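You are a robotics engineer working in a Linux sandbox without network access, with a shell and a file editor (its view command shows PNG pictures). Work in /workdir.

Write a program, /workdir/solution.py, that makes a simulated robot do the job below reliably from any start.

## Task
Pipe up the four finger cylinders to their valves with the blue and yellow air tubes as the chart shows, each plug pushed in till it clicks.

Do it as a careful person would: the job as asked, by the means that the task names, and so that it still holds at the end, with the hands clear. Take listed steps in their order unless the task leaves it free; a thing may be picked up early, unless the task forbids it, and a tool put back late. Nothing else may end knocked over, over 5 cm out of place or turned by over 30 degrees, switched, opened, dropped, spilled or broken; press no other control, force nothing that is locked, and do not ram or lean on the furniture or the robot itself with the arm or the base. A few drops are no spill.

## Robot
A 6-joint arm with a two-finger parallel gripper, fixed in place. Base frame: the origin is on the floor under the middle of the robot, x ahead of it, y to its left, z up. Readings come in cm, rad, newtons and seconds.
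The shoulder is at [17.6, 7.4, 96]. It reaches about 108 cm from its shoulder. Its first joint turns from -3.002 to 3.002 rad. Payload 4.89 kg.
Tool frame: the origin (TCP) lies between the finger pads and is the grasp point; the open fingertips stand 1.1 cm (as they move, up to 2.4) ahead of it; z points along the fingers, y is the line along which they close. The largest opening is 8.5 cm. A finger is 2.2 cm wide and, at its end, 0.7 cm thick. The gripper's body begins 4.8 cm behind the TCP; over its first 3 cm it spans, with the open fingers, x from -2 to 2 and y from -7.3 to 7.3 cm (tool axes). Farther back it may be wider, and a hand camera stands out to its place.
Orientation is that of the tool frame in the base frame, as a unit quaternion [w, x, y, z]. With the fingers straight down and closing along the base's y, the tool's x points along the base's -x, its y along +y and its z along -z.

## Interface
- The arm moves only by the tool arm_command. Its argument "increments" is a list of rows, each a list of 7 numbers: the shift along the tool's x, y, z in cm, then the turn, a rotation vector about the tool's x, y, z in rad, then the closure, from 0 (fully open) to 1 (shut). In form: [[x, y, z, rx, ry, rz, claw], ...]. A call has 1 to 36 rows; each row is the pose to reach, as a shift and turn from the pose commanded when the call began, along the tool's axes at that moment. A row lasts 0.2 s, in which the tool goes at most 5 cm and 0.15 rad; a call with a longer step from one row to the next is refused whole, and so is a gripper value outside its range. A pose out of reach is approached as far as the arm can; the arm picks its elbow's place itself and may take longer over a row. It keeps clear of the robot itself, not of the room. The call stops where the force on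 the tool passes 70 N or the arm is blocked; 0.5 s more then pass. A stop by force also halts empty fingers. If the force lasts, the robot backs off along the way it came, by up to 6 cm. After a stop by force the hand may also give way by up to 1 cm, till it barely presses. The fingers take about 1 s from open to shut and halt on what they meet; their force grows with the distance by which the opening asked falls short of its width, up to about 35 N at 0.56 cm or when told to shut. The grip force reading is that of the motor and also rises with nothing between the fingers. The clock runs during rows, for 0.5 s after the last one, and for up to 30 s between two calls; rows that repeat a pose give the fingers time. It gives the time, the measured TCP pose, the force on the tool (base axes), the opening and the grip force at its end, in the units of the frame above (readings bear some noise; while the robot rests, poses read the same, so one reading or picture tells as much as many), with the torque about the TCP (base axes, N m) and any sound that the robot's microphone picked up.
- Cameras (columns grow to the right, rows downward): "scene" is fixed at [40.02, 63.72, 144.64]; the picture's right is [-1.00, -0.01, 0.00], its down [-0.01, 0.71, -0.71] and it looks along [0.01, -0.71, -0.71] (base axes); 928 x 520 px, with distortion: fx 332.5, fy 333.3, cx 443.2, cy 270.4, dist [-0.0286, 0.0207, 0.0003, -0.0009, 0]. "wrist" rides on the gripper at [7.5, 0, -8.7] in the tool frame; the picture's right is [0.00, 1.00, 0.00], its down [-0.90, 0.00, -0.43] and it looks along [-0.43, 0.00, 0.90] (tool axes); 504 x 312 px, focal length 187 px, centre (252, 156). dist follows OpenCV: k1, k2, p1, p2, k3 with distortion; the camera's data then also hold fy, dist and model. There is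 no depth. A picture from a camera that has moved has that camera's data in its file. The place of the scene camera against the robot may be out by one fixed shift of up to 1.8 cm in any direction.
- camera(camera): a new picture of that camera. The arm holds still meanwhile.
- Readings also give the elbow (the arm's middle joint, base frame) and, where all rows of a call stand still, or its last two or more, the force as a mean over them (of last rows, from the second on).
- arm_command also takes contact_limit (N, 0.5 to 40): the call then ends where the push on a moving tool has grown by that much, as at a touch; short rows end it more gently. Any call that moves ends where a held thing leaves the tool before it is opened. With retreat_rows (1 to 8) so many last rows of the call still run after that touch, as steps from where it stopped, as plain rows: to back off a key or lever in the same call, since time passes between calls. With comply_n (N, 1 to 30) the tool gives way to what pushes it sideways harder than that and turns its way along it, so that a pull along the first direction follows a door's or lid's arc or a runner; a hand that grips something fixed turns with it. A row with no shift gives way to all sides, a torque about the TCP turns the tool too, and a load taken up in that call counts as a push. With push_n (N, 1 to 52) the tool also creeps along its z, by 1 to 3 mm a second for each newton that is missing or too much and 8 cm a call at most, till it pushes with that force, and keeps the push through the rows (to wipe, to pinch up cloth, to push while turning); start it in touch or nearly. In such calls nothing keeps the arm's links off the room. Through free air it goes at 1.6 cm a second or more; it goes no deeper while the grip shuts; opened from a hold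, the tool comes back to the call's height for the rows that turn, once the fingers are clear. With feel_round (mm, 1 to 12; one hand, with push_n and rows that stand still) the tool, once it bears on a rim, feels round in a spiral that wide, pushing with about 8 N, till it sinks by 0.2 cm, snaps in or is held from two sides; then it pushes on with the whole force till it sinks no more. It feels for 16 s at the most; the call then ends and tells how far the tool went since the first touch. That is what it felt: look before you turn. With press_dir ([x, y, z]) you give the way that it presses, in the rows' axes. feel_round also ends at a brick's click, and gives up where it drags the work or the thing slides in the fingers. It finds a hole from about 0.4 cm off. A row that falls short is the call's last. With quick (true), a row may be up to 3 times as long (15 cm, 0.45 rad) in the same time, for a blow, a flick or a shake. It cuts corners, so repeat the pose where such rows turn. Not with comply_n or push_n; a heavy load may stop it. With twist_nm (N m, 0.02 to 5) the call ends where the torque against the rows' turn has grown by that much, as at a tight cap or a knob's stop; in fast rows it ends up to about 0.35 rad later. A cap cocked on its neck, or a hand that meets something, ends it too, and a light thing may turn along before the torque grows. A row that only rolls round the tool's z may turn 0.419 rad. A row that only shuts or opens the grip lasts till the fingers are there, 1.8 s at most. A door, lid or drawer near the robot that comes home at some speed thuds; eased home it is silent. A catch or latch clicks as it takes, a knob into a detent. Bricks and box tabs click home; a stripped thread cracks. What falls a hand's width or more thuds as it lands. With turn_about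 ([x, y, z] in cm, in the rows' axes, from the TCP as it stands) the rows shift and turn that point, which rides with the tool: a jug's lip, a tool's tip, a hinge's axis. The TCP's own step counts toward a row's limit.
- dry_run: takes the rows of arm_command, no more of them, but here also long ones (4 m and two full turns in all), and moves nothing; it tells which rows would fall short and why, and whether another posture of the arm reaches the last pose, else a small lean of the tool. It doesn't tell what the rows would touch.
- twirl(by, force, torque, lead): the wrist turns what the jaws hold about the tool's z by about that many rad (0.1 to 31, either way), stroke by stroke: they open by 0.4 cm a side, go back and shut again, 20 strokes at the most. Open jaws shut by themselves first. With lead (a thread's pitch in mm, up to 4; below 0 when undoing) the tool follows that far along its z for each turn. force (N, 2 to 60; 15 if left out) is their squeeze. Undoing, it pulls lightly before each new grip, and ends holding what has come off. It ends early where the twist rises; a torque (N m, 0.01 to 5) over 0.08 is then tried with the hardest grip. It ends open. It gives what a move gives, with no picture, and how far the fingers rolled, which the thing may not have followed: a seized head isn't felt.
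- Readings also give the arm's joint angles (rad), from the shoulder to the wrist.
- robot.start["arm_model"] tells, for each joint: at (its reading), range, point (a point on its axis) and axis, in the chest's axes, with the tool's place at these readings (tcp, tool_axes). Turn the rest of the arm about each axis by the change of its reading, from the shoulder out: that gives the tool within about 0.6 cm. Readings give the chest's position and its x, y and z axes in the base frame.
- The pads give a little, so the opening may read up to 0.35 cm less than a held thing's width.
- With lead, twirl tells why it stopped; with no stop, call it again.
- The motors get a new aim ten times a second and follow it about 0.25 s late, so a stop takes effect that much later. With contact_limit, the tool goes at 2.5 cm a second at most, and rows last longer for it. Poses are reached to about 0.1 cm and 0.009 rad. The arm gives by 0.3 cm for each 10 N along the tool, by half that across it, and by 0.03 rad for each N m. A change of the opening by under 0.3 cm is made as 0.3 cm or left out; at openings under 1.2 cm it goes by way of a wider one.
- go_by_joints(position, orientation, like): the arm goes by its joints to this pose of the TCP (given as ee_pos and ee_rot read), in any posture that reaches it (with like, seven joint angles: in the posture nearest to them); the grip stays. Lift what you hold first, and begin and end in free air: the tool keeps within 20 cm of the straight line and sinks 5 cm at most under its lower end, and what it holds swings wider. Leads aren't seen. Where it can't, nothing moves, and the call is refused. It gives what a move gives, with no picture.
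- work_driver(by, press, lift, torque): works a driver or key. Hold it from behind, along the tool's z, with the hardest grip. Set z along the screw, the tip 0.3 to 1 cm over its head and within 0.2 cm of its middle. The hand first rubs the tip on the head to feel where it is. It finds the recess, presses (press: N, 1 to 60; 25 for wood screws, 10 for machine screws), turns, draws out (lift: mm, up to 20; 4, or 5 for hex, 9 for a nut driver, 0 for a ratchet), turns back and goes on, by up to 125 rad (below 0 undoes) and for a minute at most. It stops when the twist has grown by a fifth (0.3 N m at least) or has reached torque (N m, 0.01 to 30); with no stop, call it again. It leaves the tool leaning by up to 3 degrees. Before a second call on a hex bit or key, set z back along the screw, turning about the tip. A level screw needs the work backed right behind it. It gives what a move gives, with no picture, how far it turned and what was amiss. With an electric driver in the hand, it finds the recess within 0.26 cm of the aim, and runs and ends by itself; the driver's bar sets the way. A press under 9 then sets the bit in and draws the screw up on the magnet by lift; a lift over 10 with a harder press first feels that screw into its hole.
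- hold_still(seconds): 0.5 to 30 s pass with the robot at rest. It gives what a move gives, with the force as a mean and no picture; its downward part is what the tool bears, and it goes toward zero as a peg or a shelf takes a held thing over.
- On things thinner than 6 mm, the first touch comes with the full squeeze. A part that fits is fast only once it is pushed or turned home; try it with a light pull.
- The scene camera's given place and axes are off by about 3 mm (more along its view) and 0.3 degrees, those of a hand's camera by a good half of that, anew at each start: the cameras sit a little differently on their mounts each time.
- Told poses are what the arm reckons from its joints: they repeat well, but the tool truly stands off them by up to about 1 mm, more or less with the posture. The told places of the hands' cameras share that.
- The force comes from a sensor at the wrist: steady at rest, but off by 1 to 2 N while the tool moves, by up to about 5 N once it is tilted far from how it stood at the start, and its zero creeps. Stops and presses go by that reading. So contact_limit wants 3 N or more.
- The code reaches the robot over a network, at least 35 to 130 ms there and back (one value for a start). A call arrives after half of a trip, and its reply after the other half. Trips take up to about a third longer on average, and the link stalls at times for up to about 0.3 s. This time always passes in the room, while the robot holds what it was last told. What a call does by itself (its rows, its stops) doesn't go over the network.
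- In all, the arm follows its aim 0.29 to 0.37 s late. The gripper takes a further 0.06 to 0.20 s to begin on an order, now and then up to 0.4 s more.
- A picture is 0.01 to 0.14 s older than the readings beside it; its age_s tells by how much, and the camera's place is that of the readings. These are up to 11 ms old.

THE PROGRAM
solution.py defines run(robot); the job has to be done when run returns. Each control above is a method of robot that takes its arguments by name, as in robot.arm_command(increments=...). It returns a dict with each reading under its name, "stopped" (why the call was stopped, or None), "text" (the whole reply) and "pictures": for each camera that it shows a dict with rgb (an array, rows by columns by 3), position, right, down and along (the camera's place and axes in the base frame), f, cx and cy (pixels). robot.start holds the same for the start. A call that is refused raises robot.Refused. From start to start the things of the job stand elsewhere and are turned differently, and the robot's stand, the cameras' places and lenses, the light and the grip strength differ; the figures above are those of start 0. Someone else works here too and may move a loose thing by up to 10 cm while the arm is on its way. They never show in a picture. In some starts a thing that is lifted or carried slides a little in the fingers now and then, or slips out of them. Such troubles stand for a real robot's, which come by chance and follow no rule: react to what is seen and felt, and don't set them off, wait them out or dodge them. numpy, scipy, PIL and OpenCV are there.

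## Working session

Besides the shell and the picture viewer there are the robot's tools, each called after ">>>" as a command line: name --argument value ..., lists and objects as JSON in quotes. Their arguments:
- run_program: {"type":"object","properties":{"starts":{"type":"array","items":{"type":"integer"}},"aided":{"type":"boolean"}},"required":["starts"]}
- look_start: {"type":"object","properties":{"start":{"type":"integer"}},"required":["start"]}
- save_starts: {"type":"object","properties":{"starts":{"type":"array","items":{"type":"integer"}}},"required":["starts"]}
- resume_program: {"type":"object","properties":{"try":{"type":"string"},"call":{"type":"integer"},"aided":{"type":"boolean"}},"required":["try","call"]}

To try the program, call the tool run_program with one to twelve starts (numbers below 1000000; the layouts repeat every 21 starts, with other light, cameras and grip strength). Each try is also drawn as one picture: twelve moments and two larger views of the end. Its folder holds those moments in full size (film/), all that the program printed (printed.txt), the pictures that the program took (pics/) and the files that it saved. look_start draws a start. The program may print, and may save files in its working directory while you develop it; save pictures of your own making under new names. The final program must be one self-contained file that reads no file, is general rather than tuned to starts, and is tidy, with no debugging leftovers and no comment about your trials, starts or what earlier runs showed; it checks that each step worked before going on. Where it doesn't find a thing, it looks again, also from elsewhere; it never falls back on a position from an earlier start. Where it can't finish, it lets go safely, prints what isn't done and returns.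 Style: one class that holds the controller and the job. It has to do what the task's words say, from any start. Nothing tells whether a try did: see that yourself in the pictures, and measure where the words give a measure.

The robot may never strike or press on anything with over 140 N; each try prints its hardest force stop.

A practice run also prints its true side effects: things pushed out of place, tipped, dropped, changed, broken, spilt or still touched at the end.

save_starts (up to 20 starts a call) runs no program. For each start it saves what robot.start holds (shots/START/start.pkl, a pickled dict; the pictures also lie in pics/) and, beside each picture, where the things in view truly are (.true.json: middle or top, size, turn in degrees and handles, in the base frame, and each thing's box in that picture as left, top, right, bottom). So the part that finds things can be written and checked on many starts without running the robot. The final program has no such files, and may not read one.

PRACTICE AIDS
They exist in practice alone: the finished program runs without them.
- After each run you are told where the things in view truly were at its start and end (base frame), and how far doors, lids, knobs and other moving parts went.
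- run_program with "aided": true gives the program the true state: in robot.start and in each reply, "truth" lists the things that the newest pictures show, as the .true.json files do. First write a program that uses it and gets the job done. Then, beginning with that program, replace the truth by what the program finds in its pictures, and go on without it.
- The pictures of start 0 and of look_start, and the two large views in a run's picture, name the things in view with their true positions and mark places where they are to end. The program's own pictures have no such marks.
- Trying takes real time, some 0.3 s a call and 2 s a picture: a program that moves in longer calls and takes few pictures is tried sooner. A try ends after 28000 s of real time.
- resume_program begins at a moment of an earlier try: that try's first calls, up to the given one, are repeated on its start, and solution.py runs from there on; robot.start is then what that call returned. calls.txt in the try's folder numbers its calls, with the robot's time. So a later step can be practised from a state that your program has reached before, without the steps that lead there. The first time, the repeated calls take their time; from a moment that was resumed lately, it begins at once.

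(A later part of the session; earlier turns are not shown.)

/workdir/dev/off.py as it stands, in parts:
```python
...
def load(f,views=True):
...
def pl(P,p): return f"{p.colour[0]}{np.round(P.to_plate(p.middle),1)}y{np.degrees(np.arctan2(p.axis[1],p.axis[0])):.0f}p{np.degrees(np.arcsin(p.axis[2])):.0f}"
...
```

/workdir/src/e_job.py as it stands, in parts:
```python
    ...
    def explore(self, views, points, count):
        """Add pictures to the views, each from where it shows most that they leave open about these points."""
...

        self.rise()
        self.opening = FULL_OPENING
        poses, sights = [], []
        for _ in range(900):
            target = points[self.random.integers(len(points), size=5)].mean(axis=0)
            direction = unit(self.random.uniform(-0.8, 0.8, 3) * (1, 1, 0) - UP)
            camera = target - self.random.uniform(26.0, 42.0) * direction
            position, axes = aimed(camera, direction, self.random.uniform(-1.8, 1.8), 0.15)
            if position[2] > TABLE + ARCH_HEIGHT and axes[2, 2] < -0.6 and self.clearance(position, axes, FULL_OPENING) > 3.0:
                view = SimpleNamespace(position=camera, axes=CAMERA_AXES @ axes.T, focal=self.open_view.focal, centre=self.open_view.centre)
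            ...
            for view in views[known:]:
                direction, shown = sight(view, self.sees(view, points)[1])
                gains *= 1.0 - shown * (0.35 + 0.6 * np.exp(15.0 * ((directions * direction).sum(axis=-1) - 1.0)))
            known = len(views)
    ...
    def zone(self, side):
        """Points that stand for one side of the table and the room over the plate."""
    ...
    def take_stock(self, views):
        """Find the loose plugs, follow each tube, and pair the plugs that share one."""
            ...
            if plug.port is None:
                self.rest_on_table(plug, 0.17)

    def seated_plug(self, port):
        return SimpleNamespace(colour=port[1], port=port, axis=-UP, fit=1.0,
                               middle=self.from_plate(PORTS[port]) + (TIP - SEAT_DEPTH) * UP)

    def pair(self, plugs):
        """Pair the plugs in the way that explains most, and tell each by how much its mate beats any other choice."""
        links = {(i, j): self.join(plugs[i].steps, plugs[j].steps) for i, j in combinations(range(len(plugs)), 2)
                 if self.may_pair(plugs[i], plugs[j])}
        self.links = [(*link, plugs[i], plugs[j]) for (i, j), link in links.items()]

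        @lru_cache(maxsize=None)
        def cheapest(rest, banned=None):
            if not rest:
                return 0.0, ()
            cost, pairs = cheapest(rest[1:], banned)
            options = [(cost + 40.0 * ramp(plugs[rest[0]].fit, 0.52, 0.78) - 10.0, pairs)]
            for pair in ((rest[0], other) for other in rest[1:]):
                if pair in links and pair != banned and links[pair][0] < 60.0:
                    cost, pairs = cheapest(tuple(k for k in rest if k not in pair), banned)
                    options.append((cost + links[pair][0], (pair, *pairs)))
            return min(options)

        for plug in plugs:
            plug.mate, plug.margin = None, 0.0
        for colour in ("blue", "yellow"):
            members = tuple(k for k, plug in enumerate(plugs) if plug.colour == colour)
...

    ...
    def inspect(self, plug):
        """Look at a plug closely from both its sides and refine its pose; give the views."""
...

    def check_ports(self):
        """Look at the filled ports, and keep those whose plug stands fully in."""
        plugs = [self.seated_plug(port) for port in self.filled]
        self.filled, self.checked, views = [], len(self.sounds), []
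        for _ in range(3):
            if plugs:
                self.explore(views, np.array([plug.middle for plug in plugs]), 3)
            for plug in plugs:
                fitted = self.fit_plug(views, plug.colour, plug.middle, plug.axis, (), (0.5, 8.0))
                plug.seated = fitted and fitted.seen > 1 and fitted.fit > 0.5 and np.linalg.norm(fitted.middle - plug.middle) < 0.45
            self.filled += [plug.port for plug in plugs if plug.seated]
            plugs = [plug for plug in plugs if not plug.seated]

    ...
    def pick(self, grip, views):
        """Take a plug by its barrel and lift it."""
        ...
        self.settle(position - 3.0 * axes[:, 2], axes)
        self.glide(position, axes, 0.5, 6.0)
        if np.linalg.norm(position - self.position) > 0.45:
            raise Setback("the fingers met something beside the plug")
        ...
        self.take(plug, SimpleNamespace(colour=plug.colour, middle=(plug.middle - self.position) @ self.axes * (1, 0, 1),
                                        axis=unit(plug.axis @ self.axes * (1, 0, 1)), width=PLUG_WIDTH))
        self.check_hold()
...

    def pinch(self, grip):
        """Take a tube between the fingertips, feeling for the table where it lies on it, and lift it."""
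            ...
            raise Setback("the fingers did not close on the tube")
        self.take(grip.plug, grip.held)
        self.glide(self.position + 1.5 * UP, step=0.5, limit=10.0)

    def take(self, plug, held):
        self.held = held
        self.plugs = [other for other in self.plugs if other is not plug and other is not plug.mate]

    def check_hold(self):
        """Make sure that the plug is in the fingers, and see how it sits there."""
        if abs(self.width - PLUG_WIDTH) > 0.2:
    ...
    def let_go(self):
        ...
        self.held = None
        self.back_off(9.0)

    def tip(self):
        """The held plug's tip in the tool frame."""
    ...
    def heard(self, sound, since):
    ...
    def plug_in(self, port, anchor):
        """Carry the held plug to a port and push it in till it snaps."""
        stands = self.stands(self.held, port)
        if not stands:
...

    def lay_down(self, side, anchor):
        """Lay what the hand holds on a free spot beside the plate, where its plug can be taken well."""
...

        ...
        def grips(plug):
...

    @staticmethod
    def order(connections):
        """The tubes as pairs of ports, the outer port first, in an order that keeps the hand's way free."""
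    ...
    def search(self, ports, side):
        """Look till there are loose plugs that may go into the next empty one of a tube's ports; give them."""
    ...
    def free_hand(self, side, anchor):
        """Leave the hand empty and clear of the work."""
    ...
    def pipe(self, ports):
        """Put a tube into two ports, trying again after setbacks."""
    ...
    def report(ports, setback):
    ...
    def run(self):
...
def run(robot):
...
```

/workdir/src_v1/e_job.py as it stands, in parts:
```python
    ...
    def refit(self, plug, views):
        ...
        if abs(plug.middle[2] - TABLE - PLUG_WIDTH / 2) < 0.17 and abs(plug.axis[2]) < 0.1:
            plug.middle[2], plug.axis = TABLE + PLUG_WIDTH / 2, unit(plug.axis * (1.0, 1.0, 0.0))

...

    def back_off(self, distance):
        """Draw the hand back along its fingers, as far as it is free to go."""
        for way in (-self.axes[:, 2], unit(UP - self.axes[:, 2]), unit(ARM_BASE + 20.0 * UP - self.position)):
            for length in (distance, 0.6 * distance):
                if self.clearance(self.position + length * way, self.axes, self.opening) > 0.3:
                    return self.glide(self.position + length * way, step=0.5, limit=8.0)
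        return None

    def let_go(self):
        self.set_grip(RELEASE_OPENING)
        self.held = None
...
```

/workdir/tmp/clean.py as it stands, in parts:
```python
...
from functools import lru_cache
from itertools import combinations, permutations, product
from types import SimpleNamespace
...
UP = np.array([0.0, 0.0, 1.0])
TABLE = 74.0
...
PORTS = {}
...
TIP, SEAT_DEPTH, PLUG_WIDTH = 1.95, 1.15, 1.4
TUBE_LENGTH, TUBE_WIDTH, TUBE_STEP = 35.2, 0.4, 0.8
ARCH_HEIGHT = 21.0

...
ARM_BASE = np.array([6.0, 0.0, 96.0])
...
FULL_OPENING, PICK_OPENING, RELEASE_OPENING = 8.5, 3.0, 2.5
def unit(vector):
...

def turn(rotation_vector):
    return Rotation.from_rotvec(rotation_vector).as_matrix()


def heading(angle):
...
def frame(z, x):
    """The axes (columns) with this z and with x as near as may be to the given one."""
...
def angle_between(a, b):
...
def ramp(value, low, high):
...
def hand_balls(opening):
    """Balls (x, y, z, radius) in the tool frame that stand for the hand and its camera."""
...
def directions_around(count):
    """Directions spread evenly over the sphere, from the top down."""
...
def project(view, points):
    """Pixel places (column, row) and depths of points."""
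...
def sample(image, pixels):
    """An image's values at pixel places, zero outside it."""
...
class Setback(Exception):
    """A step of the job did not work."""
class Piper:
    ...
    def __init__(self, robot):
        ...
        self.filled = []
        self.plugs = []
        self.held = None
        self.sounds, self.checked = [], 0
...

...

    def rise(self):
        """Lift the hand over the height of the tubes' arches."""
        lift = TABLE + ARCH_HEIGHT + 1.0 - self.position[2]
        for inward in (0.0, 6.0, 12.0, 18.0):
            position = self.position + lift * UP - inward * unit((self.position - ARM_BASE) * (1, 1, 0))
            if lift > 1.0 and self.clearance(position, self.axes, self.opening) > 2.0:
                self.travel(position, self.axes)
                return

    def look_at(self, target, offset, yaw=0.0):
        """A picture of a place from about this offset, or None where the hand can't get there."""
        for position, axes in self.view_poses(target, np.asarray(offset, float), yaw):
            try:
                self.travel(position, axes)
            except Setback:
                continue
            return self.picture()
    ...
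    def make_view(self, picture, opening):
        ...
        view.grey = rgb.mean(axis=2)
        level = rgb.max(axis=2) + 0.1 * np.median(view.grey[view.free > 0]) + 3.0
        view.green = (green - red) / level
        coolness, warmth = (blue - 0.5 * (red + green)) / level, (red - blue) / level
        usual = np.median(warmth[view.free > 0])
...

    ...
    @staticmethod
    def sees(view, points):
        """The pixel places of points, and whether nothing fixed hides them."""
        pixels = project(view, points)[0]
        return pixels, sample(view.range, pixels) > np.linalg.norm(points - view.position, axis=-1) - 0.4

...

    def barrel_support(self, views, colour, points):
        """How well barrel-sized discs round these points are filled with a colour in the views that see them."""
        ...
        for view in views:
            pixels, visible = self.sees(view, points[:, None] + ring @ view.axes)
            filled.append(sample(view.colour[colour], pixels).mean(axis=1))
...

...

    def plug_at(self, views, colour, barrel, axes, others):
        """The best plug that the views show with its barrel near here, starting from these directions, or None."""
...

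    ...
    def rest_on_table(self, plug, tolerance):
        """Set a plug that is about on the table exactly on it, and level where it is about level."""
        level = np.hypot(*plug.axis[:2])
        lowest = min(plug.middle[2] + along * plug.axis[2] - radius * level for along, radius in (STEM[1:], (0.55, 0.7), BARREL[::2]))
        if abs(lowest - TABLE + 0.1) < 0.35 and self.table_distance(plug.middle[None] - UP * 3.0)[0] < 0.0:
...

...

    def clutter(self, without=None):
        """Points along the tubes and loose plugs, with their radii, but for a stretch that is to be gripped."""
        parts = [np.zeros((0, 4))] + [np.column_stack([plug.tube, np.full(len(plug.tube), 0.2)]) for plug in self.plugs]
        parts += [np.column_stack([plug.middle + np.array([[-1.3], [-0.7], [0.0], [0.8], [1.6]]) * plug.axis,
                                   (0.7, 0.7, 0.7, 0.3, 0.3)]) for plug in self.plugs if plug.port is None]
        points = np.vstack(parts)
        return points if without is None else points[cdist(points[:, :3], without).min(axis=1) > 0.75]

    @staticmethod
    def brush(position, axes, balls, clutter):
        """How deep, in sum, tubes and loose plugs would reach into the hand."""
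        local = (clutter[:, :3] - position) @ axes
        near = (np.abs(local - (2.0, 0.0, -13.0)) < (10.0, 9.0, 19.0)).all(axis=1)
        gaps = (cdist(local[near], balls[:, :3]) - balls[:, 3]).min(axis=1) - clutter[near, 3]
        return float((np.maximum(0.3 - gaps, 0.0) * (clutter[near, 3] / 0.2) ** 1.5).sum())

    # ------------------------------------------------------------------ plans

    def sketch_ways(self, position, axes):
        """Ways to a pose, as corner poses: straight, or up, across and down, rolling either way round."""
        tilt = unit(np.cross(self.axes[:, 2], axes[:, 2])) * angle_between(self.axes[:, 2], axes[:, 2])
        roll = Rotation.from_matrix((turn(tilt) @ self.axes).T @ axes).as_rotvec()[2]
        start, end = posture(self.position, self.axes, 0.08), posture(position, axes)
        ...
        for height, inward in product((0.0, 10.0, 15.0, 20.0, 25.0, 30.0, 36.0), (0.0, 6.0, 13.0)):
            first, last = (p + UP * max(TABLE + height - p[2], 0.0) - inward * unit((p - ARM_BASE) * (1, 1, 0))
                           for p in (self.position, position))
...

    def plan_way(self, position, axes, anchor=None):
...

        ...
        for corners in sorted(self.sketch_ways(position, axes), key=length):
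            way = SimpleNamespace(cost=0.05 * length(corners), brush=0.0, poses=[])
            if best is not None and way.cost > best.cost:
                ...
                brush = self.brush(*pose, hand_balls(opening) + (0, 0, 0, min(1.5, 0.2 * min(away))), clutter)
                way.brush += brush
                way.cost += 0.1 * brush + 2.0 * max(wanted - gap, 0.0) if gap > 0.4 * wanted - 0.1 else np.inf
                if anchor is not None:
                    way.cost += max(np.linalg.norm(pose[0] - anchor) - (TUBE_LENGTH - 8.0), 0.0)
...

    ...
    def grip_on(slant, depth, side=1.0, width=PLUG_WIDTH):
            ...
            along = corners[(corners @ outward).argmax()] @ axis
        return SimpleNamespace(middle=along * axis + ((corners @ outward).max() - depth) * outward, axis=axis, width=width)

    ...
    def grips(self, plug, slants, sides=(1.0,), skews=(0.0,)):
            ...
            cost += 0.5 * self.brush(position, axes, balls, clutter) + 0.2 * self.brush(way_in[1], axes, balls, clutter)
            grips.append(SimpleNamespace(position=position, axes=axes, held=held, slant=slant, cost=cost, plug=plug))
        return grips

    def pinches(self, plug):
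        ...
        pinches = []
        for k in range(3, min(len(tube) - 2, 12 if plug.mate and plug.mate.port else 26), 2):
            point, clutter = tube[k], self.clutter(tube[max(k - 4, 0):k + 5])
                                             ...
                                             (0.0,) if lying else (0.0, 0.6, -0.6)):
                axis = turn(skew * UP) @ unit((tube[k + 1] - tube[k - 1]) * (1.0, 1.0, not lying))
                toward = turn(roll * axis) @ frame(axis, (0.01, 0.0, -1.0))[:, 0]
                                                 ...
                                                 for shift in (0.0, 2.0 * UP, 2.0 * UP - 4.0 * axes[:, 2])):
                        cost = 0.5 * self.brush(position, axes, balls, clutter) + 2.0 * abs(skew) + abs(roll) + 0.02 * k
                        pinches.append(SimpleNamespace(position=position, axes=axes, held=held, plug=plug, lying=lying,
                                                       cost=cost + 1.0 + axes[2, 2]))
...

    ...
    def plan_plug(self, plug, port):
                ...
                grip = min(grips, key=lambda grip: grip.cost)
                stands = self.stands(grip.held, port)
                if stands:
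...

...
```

View /workdir/tmp/a.png

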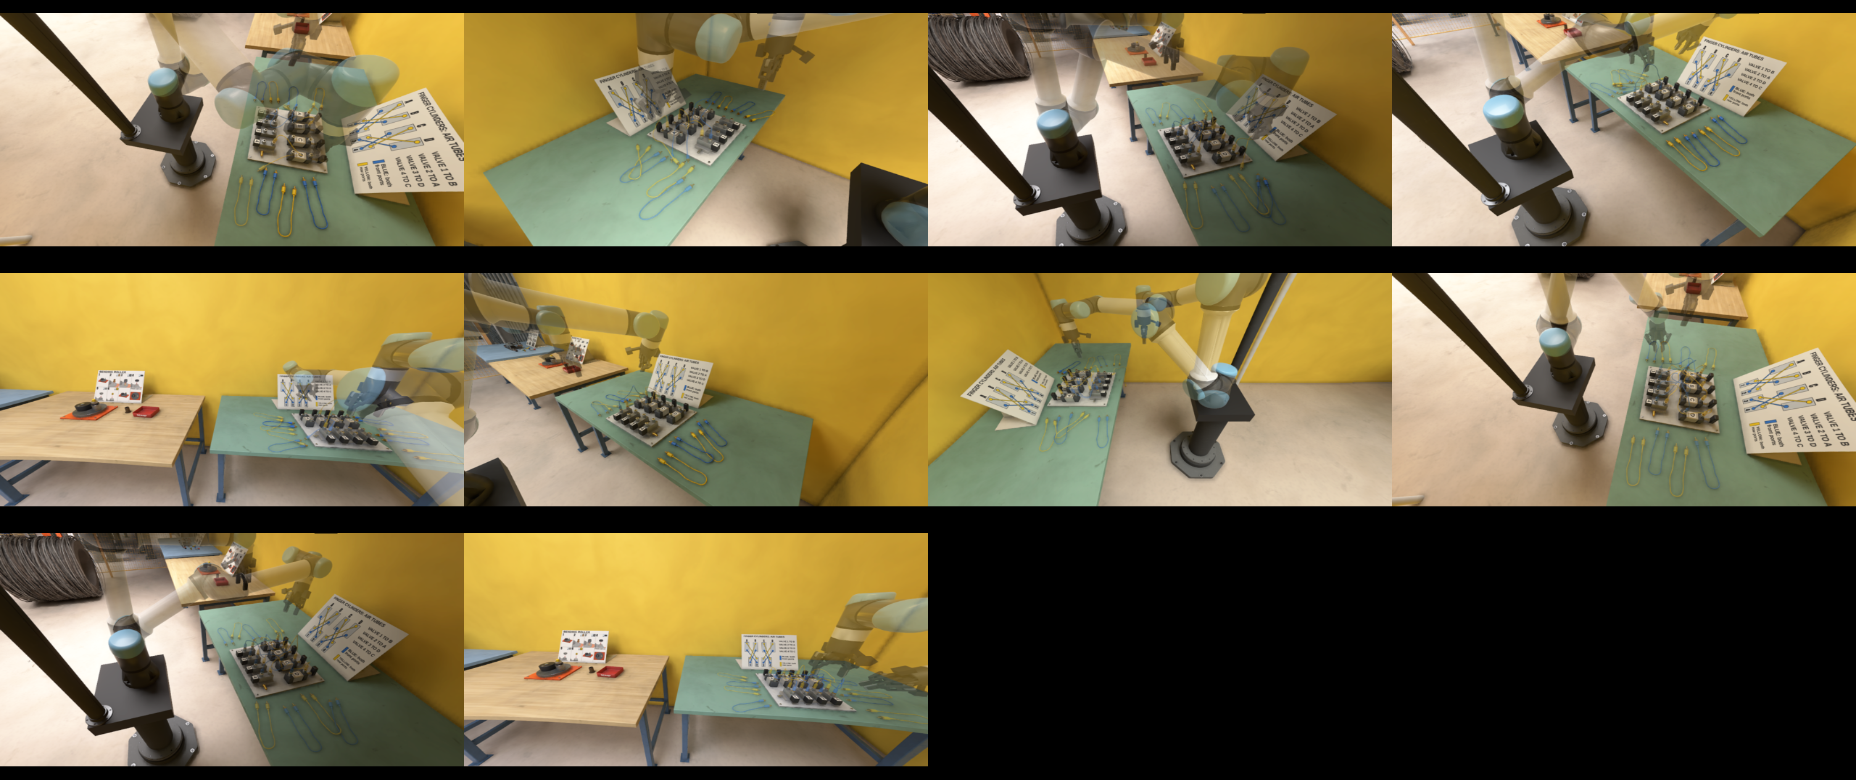

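```bash
cd /workdir; rm -rf src_v2; cp -r src src_v2; cat > tmp/edit.py <<'E'
import re
def sub(f,a,b):
    s=open(f'/workdir/src/{f}.py').read(); assert s.count(a)==1,(f,a[:60],s.count(a)); open(f'/workdir/src/{f}.py','w').write(s.replace(a,b))
def method(f,name,text):
    """replace a whole method"""
    s=open(f'/workdir/src/{f}.py').read()
    m=re.search(r'(    @staticmethod\n)?    def '+name+r'\(.*?(?=\n\n    def |\n\n    @static|\n\n    # ---|\n\n\ndef run|\n*\Z)',s,re.S); assert m,name
    open(f'/workdir/src/{f}.py','w').write(s[:m.start()]+text.strip('\n')+s[m.end():])
E
python3 - <<'E'
exec(open('tmp/edit.py').read())
sub('a_head','ARCH_HEIGHT = 21.0','ARCH_HEIGHT, HOIST_HEIGHT = 26.0, 40.0')
sub('a_head','from itertools import combinations, permutations, product','from itertools import combinations, groupby, permutations, product')
sub('b_move','''        self.plugs = []
''','''        self.plugs, self.strays = [], {}
        self.setbacks = 0
''')
method('b_move','travel','''
    def travel(self, position, axes, anchor=None, wary=False):
        """Go to a pose round whatever is in the way; where tubes may catch go gently, and give way to them."""
        way = self.plan_way(position, axes, anchor)
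        if way is None:
            raise Setback("there is no free way")
        wary = bool(wary or self.held or self.heard("pop", self.checked))
        trail, limit = [(self.position, self.axes)] + way.poses, 7.0 + min(2.0 * np.linalg.norm(axes - self.axes), 3.0)
        for guarded, steps in groupby(range(len(way.poses)), lambda k: wary or any(way.risks[max(k - 1, 0):k + 2])):
            if self.follow([way.poses[k] for k in steps], limit if guarded else None):
                reached = np.argmin([np.linalg.norm(p - self.position) + 10.0 * np.linalg.norm(a - self.axes) for p, a in trail])
                self.glide(*trail[max(reached - 2, 0)], 1.0)
                raise Setback("the hand met something on its way")
''')
method('b_move','back_off','''
    def back_off(self, distance):
        """Draw the hand back along its fingers, as far as it is free to go."""
        for way in (-self.axes[:, 2], unit(UP - self.axes[:, 2]), unit(ARM_BASE + 20.0 * UP - self.position)):
            for length in (distance, 0.6 * distance):
                if self.clearance(self.position + length * way, self.axes, self.opening) > 0.3:
                    if self.glide(self.position + length * way, step=0.5, limit=7.0):
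                        self.glide(self.position - 1.5 * way, step=0.5)
                    return
''')
method('b_move','rise','''
    def rise(self):
        """Lift the hand over the tubes' arches, stepping aside from a tube that catches on it."""
        start, axes = self.position, self.axes
        lift = max(TABLE + ARCH_HEIGHT + 2.0 - start[2], 0.0) * UP
        tops = [start + lift - inward * level(start - ARM_BASE) for inward in (0.0, 6.0, 12.0, 18.0)]
        top = next((place for place in tops if self.clearance(place, axes, self.opening) > 2.0), start)
        for aside in np.array([(0, 0, 0), (0, 6, 0), (0, -6, 0), (5, 0, 0), (-6, 0, 0)]) @ axes.T:
            try:
                self.travel(start + aside, axes, wary=True)
                self.travel(top + aside, axes, wary=True)
                return
            except Setback:
                continue
        self.glide(top, axes, 0.5, 30.0)
''')
sub('a_head','''def turn(rotation_vector):''','''def level(vector):
    """The direction of a vector as seen from above."""
    return unit(vector * np.array([1.0, 1.0, 0.0]))


def turn(rotation_vector):''')
# names that would hide level()
sub('c_see','''        level = rgb.max(axis=2) + 0.1 * np.median(view.grey[view.free > 0]) + 3.0
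        view.green = (green - red) / level
        coolness, warmth = (blue - 0.5 * (red + green)) / level, (red - blue) / level''','''        light = rgb.max(axis=2) + 0.1 * np.median(view.grey[view.free > 0]) + 3.0
        view.green = (green - red) / light
        coolness, warmth = (blue - 0.5 * (red + green)) / light, (red - blue) / light''')
sub('c_see','''        level = np.hypot(*plug.axis[:2])
        lowest = min(plug.middle[2] + along * plug.axis[2] - radius * level for''','''        flat = np.hypot(*plug.axis[:2])
        lowest = min(plug.middle[2] + along * plug.axis[2] - radius * flat for''')
sub('c_see','unit(plug.axis * (1.0, 1.0, 0.0))','level(plug.axis)')
sub('d_plan','inward * unit((p - ARM_BASE) * (1, 1, 0))','inward * level(p - ARM_BASE)')
sub('c_see','''    def sees(view, points):
        """The pixel places of points, and whether nothing fixed hides them."""
        pixels = project(view, points)[0]
        return pixels, sample(view.range, pixels) > np.linalg.norm(points - view.position, axis=-1) - 0.4''','''    def sees(view, points, sunk=0.4):
        """The pixel places of points, and whether they lie no deeper than this behind anything fixed."""
        pixels = project(view, points)[0]
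        return pixels, sample(view.range, pixels) > np.linalg.norm(points - view.position, axis=-1) - sunk''')
sub('c_see','def barrel_support(self, views, colour, points):','def barrel_support(self, views, colour, points, sunk=0.4):')
sub('c_see','self.sees(view, points[:, None] + ring @ view.axes)','self.sees(view, points[:, None] + ring @ view.axes, sunk)')

# ---- plans
method('d_plan','clutter','''
    def clutter(self, without=None):
        """Points along the tubes and loose plugs, with their radii, but for a stretch that is to be gripped."""
        tubes = np.vstack([np.zeros((0, 3)), *self.strays.values(), *(plug.tube for plug in self.plugs)])
        parts = [np.column_stack([plug.middle + np.array([[-1.3], [-0.7], [0.0], [0.8], [1.6]]) * plug.axis,
                                  (0.7, 0.7, 0.7, 0.3, 0.3)]) for plug in self.plugs if plug.port is None]
        points = np.vstack([np.column_stack([tubes, np.full(len(tubes), 0.2)]), *parts])
        return points if without is None else points[cdist(points[:, :3], without).min(axis=1) > 0.75]

    def among_arches(self, position, axes, opening):
        """Whether the hand reaches into the room over the plate that the tubes' arches may take."""
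        balls = hand_balls(opening)
        gaps = np.abs(self.to_plate(position + balls[:, :3] @ axes.T) - (-2.0, 0.0, 0.0)) - (18.0, 20.0, ARCH_HEIGHT)
        return bool(self.filled) and bool((gaps.max(axis=1) < balls[:, 3]).any())

    def crossed(self, plug):
        """Whether another tube lies over, under or against a plug's tube."""
        ends = [end for end in (plug, plug.mate) if end]
        tube = np.vstack([end.tube for end in ends] + [end.middle for end in ends])
        others = [other.tube for other in self.plugs if not any(other is end for end in ends)]
        return cdist(tube, np.vstack([np.zeros((0, 3)), *self.strays.values(), *others])).min(initial=np.inf) < 1.1
''')
sub('d_plan','way = SimpleNamespace(cost=0.05 * length(corners), brush=0.0, poses=[])','way = SimpleNamespace(cost=0.05 * length(corners), poses=[], risks=[])')
sub('d_plan','''                way.brush += brush
                way.cost += 0.1 * brush + 2.0 * max(wanted - gap, 0.0) if gap > 0.4 * wanted - 0.1 else np.inf
''','''                snag = self.among_arches(*pose, opening)
                way.risks.append(snag or brush > 0.0)
                way.cost += 0.1 * brush + 0.3 * snag + 2.0 * max(wanted - gap, 0.0) if gap > 0.4 * wanted - 0.1 else np.inf
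''')
sub('d_plan','''    @staticmethod
    def grip_on(''','''    def holding_at(self, point):
        """The tool pose, turned as little as may be, that has the held thing at this point, or None."""
        for swing in np.vstack([np.zeros(3), *(angle * directions_around(20) for angle in (0.3, 0.6, 0.9, 1.3))]):
            axes = turn(swing) @ self.axes
            position = point - axes @ self.held.middle
            if axes[2, 2] < -0.4 and self.clearance(position, axes, self.held.width, self.held) > 2.5:
                return position, axes
        return None

    @staticmethod
    def grip_on(''')
sub('d_plan','''        return SimpleNamespace(middle=along * axis + ((corners @ outward).max() - depth) * outward, axis=axis, width=width)''',
'''        middle = along * axis + ((corners @ outward).max() - depth) * outward
        return SimpleNamespace(middle=middle, axis=axis, width=width, lead=0.0)''')
sub('d_plan','''            grips.append(SimpleNamespace(position=position, axes=axes, held=held, slant=slant, cost=cost, plug=plug))''',
'''            cost += self.random.uniform(0.0, 0.5 * self.setbacks)
            grips.append(SimpleNamespace(position=position, axes=axes, held=held, slant=slant, cost=cost, plug=plug))''')
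sub('d_plan','''        for k in range(3, min(len(tube) - 2, 12 if plug.mate and plug.mate.port else 26), 2):''',
'''        for k in range(3, min(len(tube) - 2, 14 if plug.mate and plug.mate.port else 26), 2):''')
sub('d_plan','unit((tube[k + 1] - tube[k - 1]) * (1.0, 1.0, not lying))','unit((tube[k - 1] - tube[k + 1]) * (1.0, 1.0, not lying))')
sub('d_plan','''                        cost = 0.5 * self.brush(position, axes, balls, clutter) + 2.0 * abs(skew) + abs(roll) + 0.02 * k
''','''                        cost = 0.5 * self.brush(position, axes, balls, clutter) + 2.0 * abs(skew) + abs(roll) + 0.04 * k
                        held.lead = TIP + k * TUBE_STEP
''')
method('d_plan','stands','''
    def stands(self, held, port, anchor):
        """The ways to stand a held plug in a port with its tube leading away to the anchor, best first."""
        middle = self.from_plate(PORTS[port]) + (TIP - SEAT_DEPTH) * UP
        clutter, stands = self.clutter(), []
        for yaw in np.radians(np.arange(0, 360, 15)):
            position, axes = self.pose_for(held, middle, -UP, heading(yaw))
            places = [position, position + 3.5 * UP, position - 6.0 * axes[:, 2]]
            gap = min(self.clearance(p, axes, RELEASE_OPENING) for p in places)
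            pivot = middle - UP
            rocked = [(pivot + swing @ (position + 0.5 * UP - pivot), swing @ axes)
                      for swing in turn(np.outer((-0.17, 0.17), axes[:, 1]))]
            if gap > 0.1 and min(self.clearance(*pose, PLUG_WIDTH) for pose in rocked) > 0.0:
                cost = 0.15 * sum(self.brush(p, axes, hand_balls(RELEASE_OPENING), clutter) for p in places)
                cost += 0.5 * (1.0 + heading(yaw) @ self.plate_axes[:, :2] @ unit(PORTS[port][:2] * (1.0, 3.0)))
                astride = ramp(heading(yaw) @ level(middle - anchor), -0.1, 0.8)
                cost += astride * (2.0 if self.partner[port] in self.filled else 0.7)
                stands.append(SimpleNamespace(yaw=yaw, cost=cost))
        return sorted(stands, key=lambda stand: stand.cost)
''')
sub('d_plan','stands = self.stands(grip.held, port)','stands = self.stands(grip.held, port, plug.mate.middle)')

# ---- job
sub('e_job','''        self.rise()
        self.opening = FULL_OPENING
''','''        self.opening = FULL_OPENING
''')
sub('e_job','self.random.uniform(26.0, 42.0) * direction','self.random.uniform(26.0, 44.0) * direction')
sub('e_job','''            if position[2] > TABLE + ARCH_HEIGHT and axes[2, 2] < -0.6 and self.clearance(position, axes, FULL_OPENING) > 3.0:''',
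'''            if (position[2] > TABLE + 19.0 and axes[2, 2] < -0.6 and not self.among_arches(position, axes, FULL_OPENING)
                    and self.clearance(position, axes, FULL_OPENING) > 3.0):''')
sub('e_job','for _ in range(900):','for _ in range(1200):')
sub('e_job','self.sees(view, points)[1])\n                gains','self.sees(view, points, 1.6)[1])\n                gains')
sub('e_job','''        self.links = [(*link, plugs[i], plugs[j]) for (i, j), link in links.items()]
''','')
sub('e_job','''                self.rest_on_table(plug, 0.17)
''','''                self.rest_on_table(plug, 0.17)
        self.find_strays(views)

    def find_strays(self, views):
        """Note where tubes lie on the table that none of the known plugs accounts for."""
        across = np.arange(18.2, 52.0, 0.3)
        table = self.from_plate(np.stack(np.meshgrid(np.arange(-23.0, 24.0, 0.3), [*across, *-across], 0.3), -1).reshape(-1, 3))
        self.strays = {}
        known = self.clutter()[:, :3]
        for colour in ("blue", "yellow"):
            points = table[self.tube_evidence(views, colour, table) > 0.8]
            points = points[cdist(points, known).min(axis=1, initial=np.inf) > 1.3]
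            self.strays[colour] = points[np.unique(np.round(points / TUBE_STEP), axis=0, return_index=True)[1]]

    def stretches(self, views, ports):
        """Stand-ins for plugs that are out of sight: stretches of tube that may lead to them, each from its far end."""
        seated = next((plug for plug in self.plugs if plug.port in ports), None)
        if seated:
            return [SimpleNamespace(tube=seated.tube[::-1], mate=None, anchor=seated)] if len(seated.tube) > 24 else []
        colour, stretches = ports[0][1], []
        fan = np.array([np.outer(np.linspace(-2.4, 2.4, 7), heading(a)) for a in np.arange(18) * np.pi / 18])
        for point in self.strays[colour]:
            scores = self.tube_evidence(views, colour, (point + fan).reshape(-1, 3)).reshape(len(fan), -1).mean(axis=1)
            stretches.append((scores.max() - scores.mean(), point + fan[scores.argmax()]))
        stretches = sorted(stretches, key=lambda stretch: -stretch[0])[:8]
        return [SimpleNamespace(tube=tube, mate=None) for score, tube in stretches if score > 0.6]
''')
method('e_job','check_ports','''
    def check_ports(self):
        """Look at the filled ports, and strike off those where no barrel shows."""
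        self.checked, views, doubtful = len(self.sounds), [], self.filled
        for _ in range(3):
            if doubtful:
                barrels = self.from_plate([PORTS[port] + 1.7 * UP for port in doubtful])
                self.explore(views, barrels, 3)
                shown = {colour: dict(zip(doubtful, self.barrel_support(views, colour, barrels, 1.6))) for colour in ("blue", "yellow")}
                doubtful = [port for port in doubtful if shown[port[1]][port] < 0.6]
        self.filled = [port for port in self.filled if port not in doubtful or shown["blue"][port] + shown["yellow"][port] > 0.45]
''')
sub('e_job','''        self.glide(position, axes, 0.5, 6.0)
        if np.linalg.norm(position - self.position) > 0.45:''','''        if self.glide(position, axes, 0.5, 6.0):
            self.glide(position, axes, 0.25, 9.0)
        if np.linalg.norm(position - self.position) > 0.45:''')
sub('e_job',"axis=unit(plug.axis @ self.axes * (1, 0, 1)), width=PLUG_WIDTH))","axis=unit(plug.axis @ self.axes * (1, 0, 1)), width=PLUG_WIDTH, lead=0.0))")
method('e_job','take','''
    def take(self, plug, held):
        """Note what the hand holds; its tube no longer counts as being in the way."""
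        self.held = held
        self.plugs = [other for other in self.plugs if other is not plug and other is not plug.mate]
''')
sub('e_job','''        self.back_off(9.0)
''','''        self.back_off(9.0)
        self.rise()
''')
sub('e_job','stands = self.stands(self.held, port)','stands = self.stands(self.held, port, anchor)')
method('e_job','lay_down','''
    def hoist(self, side, goal):
        """Lift the held tube clear of the others, and set its loose end down on a free spot near a goal; give the spot."""
        point = (self.position + self.axes @ self.held.middle) * (1, 1, 0) + (TABLE + HOIST_HEIGHT) * UP
        top = next(filter(None, (self.holding_at(point - inward * level(point - ARM_BASE)) for inward in (0.0, 5.0, 10.0, 18.0))), None)
        if top is None:
            raise Setback("the tube can't be lifted clear")
        self.travel(*top)
        spots = self.from_plate(list(product(np.arange(-12.0, 11.0, 2.0), side * np.arange(27.0, 38.0, 2.0), (0.7,))))
        room = cdist(spots, self.clutter()[:, :3]).min(axis=1, initial=7.0)
        costs = 0.4 * np.maximum(np.linalg.norm(spots - goal, axis=1) - 22.0, 0.0) - room + 0.05 * np.linalg.norm(spots - ARM_BASE, axis=1)
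        for spot in spots[np.argsort(costs)]:
            over = spot + 3.0 * (self.axes @ self.held.axis) * (1, 1, 0)
            high = self.holding_at(over + HOIST_HEIGHT * UP)
            if high:
                self.travel(*high)
                self.travel(*self.holding_at(over + 27.0 * UP + 6.0 * level(goal - spot)) or high)
                return spot
        raise Setback("there is no room to set the tube down")

    def lay_down(self, side, anchor):
        """Lay what the hand holds on a free spot beside the plate, with its plug pointing away from the anchor."""
        clutter, spots = self.clutter()[:, :3], []
        usual = self.grip_on(np.radians(45), 0.58)
        start, lead = self.axes @ self.held.axis, min(self.held.lead, 7.0)
        source = self.position if anchor is None else anchor
        for x, y, yaw in product(np.arange(-14.0, 11.0, 3.0), (22.0, 25.0, 28.0, 31.0, 34.0), np.radians(np.arange(0, 360, 20))):
            middle, axis = self.from_plate((x, side * y, self.held.width / 2 + 0.2)), heading(yaw)
            plug, span = middle + lead * axis, np.linalg.norm(middle - source)
            x, y, _ = self.to_plate(plug)
            cost = 0.6 * (4.0 - cdist([plug, middle, middle - 3.0 * axis], clutter).min(initial=4.0))
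            cost += 0.04 * abs(x + 6.0) + 0.3 * max(-15.0 - x, 0.0) + 0.3 * max(28.0 - abs(y), 0.0) + 0.2 * max(14.0 - span, 0.0)
            cost += 1.2 * angle_between(axis, level(middle - source)) + 0.3 * angle_between(axis, start)
            if anchor is not None:
                cost += max(span + self.held.lead - (TUBE_LENGTH - 6.0), 0.0)
            spots.append((cost + self.random.uniform(0.0, 0.3 + 0.3 * self.setbacks), middle, axis, plug))
        for _, middle, axis, plug in sorted(spots, key=lambda spot: spot[0]):
            position, axes = self.pose_for(self.held, middle, axis, -UP)
            lift = max(0.25 - self.clearance(position, axes, RELEASE_OPENING), 0.0)
            handy = self.clearance(*self.pose_for(usual, plug + 3.0 * UP, axis, -UP), PICK_OPENING) > 2.5
            if lift < 1.0 and handy and self.plan_way(position + (lift + 2.0) * UP, axes, anchor):
                self.travel(position + (lift + 2.0) * UP, axes, anchor)
                self.glide(position + lift * UP, axes, 0.4, 5.0)
                self.let_go()
                return
        raise Setback("there is no room to lay the plug down")
''')
E
grep -n "def " src/e_job.py | tail -16
```

```text
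278:    def enter(self, port, yaw, shift):
291:    def push_home(self, port, rest):
312:    def plug_in(self, port, anchor):
332:    def hoist(self, side, goal):
351:    def lay_down(self, side, anchor):
378:    def fetch(self, plugs, side, anchor):
380:        def grips(plug):
383:        def best(options):
400:    def order(connections):
409:    def search(self, ports, side):
429:    def advance(self, ports):
450:    def free_hand(self, side, anchor):
459:    def pipe(self, ports):
472:    def report(ports, setback):
475:    def run(self):
493:def run(robot):
```

```bash
cd /workdir; export OMP_NUM_THREADS=1; python3 - <<'E'
exec(open('tmp/edit.py').read())
method('d_plan','pinches','''
    def pinches(self, tube, lead=TIP):
        """The ways to pinch a stretch of tube that begins so far behind its plug, with what each costs."""
        balls = np.vstack([hand_balls(RELEASE_OPENING), [(0.0, y, 1.3, 0.9) for y in (-0.7, 0.7)]])
        pinches = []
        for k in range(3, len(tube) - 2, 2):
            point, clutter = tube[k], self.clutter(tube[max(k - 4, 0):k + 5])
            lying = point[2] < TABLE + 0.6
            if lying:
                point = np.array([*point[:2], TABLE + 0.5])
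            for slant, skew, roll in product(np.radians((30, 45, 65, 90, 115, 135, 150)), (0.0, 0.4, -0.4),
                                             (0.0,) if lying else (0.0, 0.6, -0.6)):
                axis = turn(skew * UP) @ unit((tube[k - 1] - tube[k + 1]) * (1.0, 1.0, not lying))
                toward = turn(roll * axis) @ frame(axis, (0.01, 0.0, -1.0))[:, 0]
                for side in (1.0, -1.0):
                    held = self.grip_on(slant, 0.2 if lying else 0.55, side, TUBE_WIDTH)
                    held.lead = lead + k * TUBE_STEP
                    position, axes = self.pose_for(held, point, axis, toward)
                    if axes[2, 2] < -0.4 and all(self.clearance(position + shift, axes, RELEASE_OPENING) > 0.2
                                                 for shift in (0.0, 2.0 * UP, 2.0 * UP - 4.0 * axes[:, 2])):
                        cost = 0.5 * self.brush(position, axes, balls, clutter) + 2.0 * abs(skew) + abs(roll) + 0.04 * k
                        cost += 1.0 + axes[2, 2] + self.whim()
                        pinches.append(SimpleNamespace(position=position, axes=axes, held=held, lying=lying, cost=cost))
        return pinches

    def whim(self):
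        """A chance cost that grows with the setbacks, so that a plan that failed is not made again and again."""
        return self.random.uniform(0.0, 0.5 * min(self.setbacks, 4))
''')
sub('d_plan','''            cost += self.random.uniform(0.0, 0.5 * self.setbacks)
            grips.append(SimpleNamespace(position=position, axes=axes, held=held, slant=slant, cost=cost, plug=plug))''',
'''            grips.append(SimpleNamespace(position=position, axes=axes, held=held, cost=cost + self.whim(), plug=plug))''')
sub('d_plan','self.stands(grip.held, port, plug.mate.middle)','self.stands(grip.held, port, plug.mate.middle if plug.mate else plug.tube[-1])')
sub('e_job','cost + self.random.uniform(0.0, 0.3 + 0.3 * self.setbacks), middle','cost + 0.5 * self.whim(), middle')
method('e_job','stretches','''
    def stretches(self, views, colour):
        """The plainest straight pieces of the stray tubes of a colour."""
        fan = np.array([np.outer(np.linspace(-2.4, 2.4, 7), heading(a)) for a in np.arange(18) * np.pi / 18])
        stretches = []
        for point in self.strays[colour]:
            scores = self.tube_evidence(views, colour, (point + fan).reshape(-1, 3)).reshape(len(fan), -1).mean(axis=1)
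            stretches.append((scores.max() - scores.mean(), point + fan[scores.argmax()]))
        return [tube for score, tube in sorted(stretches, key=lambda stretch: -stretch[0])[:8] if score > 0.6]
''')
sub('e_job','''    def pinch(self, grip):''','''    def pinch(self, grip, plug):''')
sub('e_job','self.take(grip.plug, grip.held)','self.take(plug, grip.held)')
sub('e_job','if other is not plug and other is not plug.mate]','if plug is None or (other is not plug and other.mate is not plug)]')
method('e_job','fetch','''
    def fetch(self, plugs, side, anchor):
        """Take one of these plugs, or its tube, in any way that it can be taken, and lay it down better."""
        def grips():
            return self.grips(plug, np.radians((35, 50, 65, 80, 100, 115, 130, 145)), (1.0, -1.0))

        plug = min(plugs, key=lambda plug: np.linalg.norm(plug.middle - ARM_BASE) + 4.0 * self.whim())
        tube = np.vstack([plug.tube, plug.mate.tube[::-1]]) if plug.mate else plug.tube
        tangled = anchor is None and (self.crossed(plug) or side * self.to_plate(plug.middle)[1] < 14.0)
        grip = self.best(grips() + self.pinches(tube[:28 if anchor is None else 16]))
        if grip.held.width == TUBE_WIDTH:
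            self.pinch(grip, plug)
        else:
            views = self.inspect(plug)
            self.pick(self.best(grips()), views)
        self.lay_down(side, self.hoist(side, self.from_plate([0.0, 40.0 * side, 0.0])) if tangled else anchor)

    def draw_out(self, views, ports, side, anchor):
        """Pinch a tube whose plugs are out of sight, and lay it out where they will show."""
        seated = next((plug for plug in self.plugs if plug.port in ports), None)
        if seated:
            self.pinch(self.best(self.pinches(seated.tube[:13:-1], TIP + TUBE_LENGTH - TUBE_STEP * len(seated.tube))), seated)
        else:
            self.pinch(self.best([grip for tube in self.stretches(views, ports[0][1]) for grip in self.pinches(tube)]), None)
            anchor = self.hoist(side, self.from_plate([0.0, 40.0 * side, 0.0]))
        self.lay_down(side, anchor)

    @staticmethod
    def best(grips):
        if not grips:
            raise Setback("neither its plug nor its tube can be gripped")
        return min(grips, key=lambda grip: grip.cost)
''')
method('e_job','order','''
    @staticmethod
    def order(connections):
        """The tubes as pairs of ports, the outer port first, in an order that keeps the hand's way free."""
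        return [tuple(sorted([(valve, colour), (connections[valve], colour)], key=lambda port: -abs(PORTS[port][1])))
                for valve in "1243" for colour in ("yellow", "blue")]
''')
method('e_job','search','''
    def search(self, ports, side):
        """Look for loose plugs that may go into the next empty one of a tube's ports; give them and the views."""
        views, points, colour = [], self.zone(side), ports[0][1]
        begun = [port for port in self.filled if port[1] == colour and self.partner[port] not in self.filled]
        for count, margin in ((6, 12.0), (3, 10.0), (3, 8.0), (5, 0.0)):
            self.explore(views, points, count)
            self.take_stock(views)
            loose = [plug for plug in self.plugs if plug.port is None and plug.colour == colour]
            if any(port in begun for port in ports):
                plugs = [plug for plug in loose if plug.mate and plug.mate.port in ports and plug.margin > margin]
            else:
                plugs = [plug for plug in loose if (plug.mate.port is None if plug.mate else margin < 10.0 and not begun)
                         and plug.fit > 0.65 and (margin < 10.0 or side * self.to_plate(plug.middle)[1] > 0.0)]
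            if plugs:
                break
            doubts = [plug.tube for plug in self.plugs if plug.colour == colour and plug.margin < 12.0
                      and (plug.port is None or plug.port in ports)]
            doubts = np.vstack([self.strays[colour], *doubts])
            points = np.vstack([self.zone(side), self.zone(-side)])
            if len(doubts) and margin > 8.0:
                points = self.random.choice(doubts, 100) + self.random.uniform(-4.0, 4.0, (100, 3)) * (1, 1, 0)
        return plugs, views
''')
method('e_job','advance','''
    def advance(self, ports):
        """Take one step towards having a tube in these two ports."""
        port = next(port for port in ports if port not in self.filled)
        side, mouth = np.sign(sum(PORTS[port][1] for port in ports)) or 1.0, self.from_plate(PORTS[port])
        anchor = next((self.from_plate(PORTS[other]) + 4.0 * UP for other in ports if other in self.filled), None)
        plugs, views = self.search(ports, side)
        sure = [plug for plug in plugs if anchor is None or plug.margin > 8.0 - 2.0 * self.setbacks]
        grips = [grip for grip in (self.plan_plug(plug, port) for plug in sure) if grip and self.setbacks % 3 < 2]
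        grip = min(grips, key=lambda grip: grip.cost + 0.15 * np.linalg.norm(grip.plug.middle - mouth), default=None)
        try:
            if grip:
                plugs = [grip.plug]
                views = self.inspect(grip.plug)
                grip = self.plan_plug(grip.plug, port)
            if grip:
                mate = grip.plug.mate
                handy = mate and not self.crossed(grip.plug) and np.linalg.norm(mate.middle - mouth) < 27.0
                self.pick(grip, views)
                if anchor is None:
                    anchor = mate.middle if handy else self.hoist(side, mouth)
                self.plug_in(port, anchor)
            elif plugs:
                self.fetch(plugs, side, anchor)
            else:
                self.draw_out(views, ports, side, anchor)
        finally:
            self.free_hand(side, anchor)
''')
s=open('src/e_job.py').read()
a=s.index('    def pipe(self'); b=s.index('    @staticmethod\n    def report')
s=s[:a]+'''    def pipe(self, tubes):
        """Work at the tubes till all are in, finishing those begun first and putting off one that keeps failing."""
        tries = dict.fromkeys(tubes, 0)
        while todo := [ports for ports in self.undone(tubes) if tries[ports] < 18]:
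            ports = min(todo, key=lambda ports: (tries[ports] // 9, set(ports).isdisjoint(self.filled)))
            tries[ports] += 1
            count = len(self.filled)
            try:
                self.advance(ports)
            except Setback as setback:
                self.report(ports, setback)
            self.setbacks = 0 if len(self.filled) > count else self.setbacks + 1
            if self.heard("pop", self.checked) or not self.undone(tubes):
                self.check_ports()

    def undone(self, tubes):
        return [ports for ports in tubes if not set(ports) <= set(self.filled)]

'''+s[b:]
a=s.index('        for _ in range(3):\n            for ports in tubes:'); b=s.index('\n\ndef run(robot)')
s=s[:a]+'''        self.pipe(tubes)
        for ports in self.undone(tubes):
            self.report(ports, "not done")
'''+s[b:]
open('src/e_job.py','w').write(s)
sub('c_see','''    def plug_at(self''','''    def facing(self, views, plug):
        """How much darker a yellow plug's brass stem shows than its boot; below zero where it faces the other way."""
        shades = []
        for view in views:
            pixels, visible = self.sees(view, plug.middle + np.outer((0.8, 1.1, 1.4, -2.1, -2.3, -2.5), plug.axis))
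            if plug.colour == "yellow" and visible.all() and np.linalg.norm(pixels[2] - pixels[5]) > 12.0:
                stem, boot = (sample(view.rgb[..., 0] + view.rgb[..., 1], pixels) + 10.0).reshape(2, 3).mean(axis=1)
                shades.append(np.log(boot / stem))
        return np.median(shades or [0.0])

    def plug_at(self''')
E
cat > tmp/face.py <<'E'
exec(open('dev/off.py').read().split("if __name__")[0])
F=[];R=[];C=[]
for f in sorted(glob.glob('runs/011_*/d_*_stock.pkl'))[::3]+sorted(glob.glob('runs/011_*/d_*_refit.pkl')):
    D=pickle.load(open(f,'rb'))
    if 'plug' in D and (D['plug']['colour']!='yellow' or len(D['views'])!=3): continue
    P,V,D=load(f)
    for v in V: v.range=500*v.free
    L=[SimpleNamespace(**D['plug'])] if 'plug' in D else [p for p in P.plugs if p.colour=='yellow' and not p.port and p.mate and p.margin>20]
    for p in L:
        a=P.facing(V,p); b=P.facing(V,SimpleNamespace(colour='yellow',middle=p.middle-1.4*p.axis,axis=-p.axis))
        (C if 'plug' in D else F).append((a,b))
        if a<0.05: print(f,pl(P,p),round(a,2),round(b,2))
for X in (F,C): print(len(X),np.percentile(X,[0,2,10,50,90,98,100],axis=0).T)
E
python3 tmp/face.py
```

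```text
runs/011_start0/d_0185_stock.pkl y[-11.5 -18.4   1.2]y-108p-32 0.02 0.1
runs/011_start11/d_0222_stock.pkl y[16.4 17.5  1.8]y-110p26 -0.0 0.19
runs/011_start7/d_0890_stock.pkl y[-4.1 18.4  0.7]y-163p-0 -0.03 0.03
runs/011_start0/d_0697_refit.pkl y[-14.1 -13.9   1.6]y64p4 -0.0 0.05
runs/011_start11/d_0235_refit.pkl y[16.4 17.5  1.7]y-112p31 -0.24 0.3
runs/011_start2/d_0665_refit.pkl y[  7.9 -12.6   8.2]y77p-87 -0.05 0.11
runs/011_start7/d_0136_refit.pkl y[-8.2 21.7  0.9]y133p-20 -0.01 0.04
runs/011_start7/d_0343_refit.pkl y[-15.5 -24.4   0.7]y90p-0 0.0 -0.1
runs/011_start7/d_0969_refit.pkl y[-8.1 20.2  1. ]y151p-24 -0.04 0.13
47 [[-0.03 -0.01  0.1   0.26  0.41  0.49  0.5 ]
 [-0.49 -0.46 -0.4  -0.25 -0.03  0.1   0.19]]
39 [[-0.24 -0.09 -0.    0.19  0.43  0.49  0.56]
 [-0.57 -0.46 -0.38 -0.2   0.06  0.27  0.3 ]]
```

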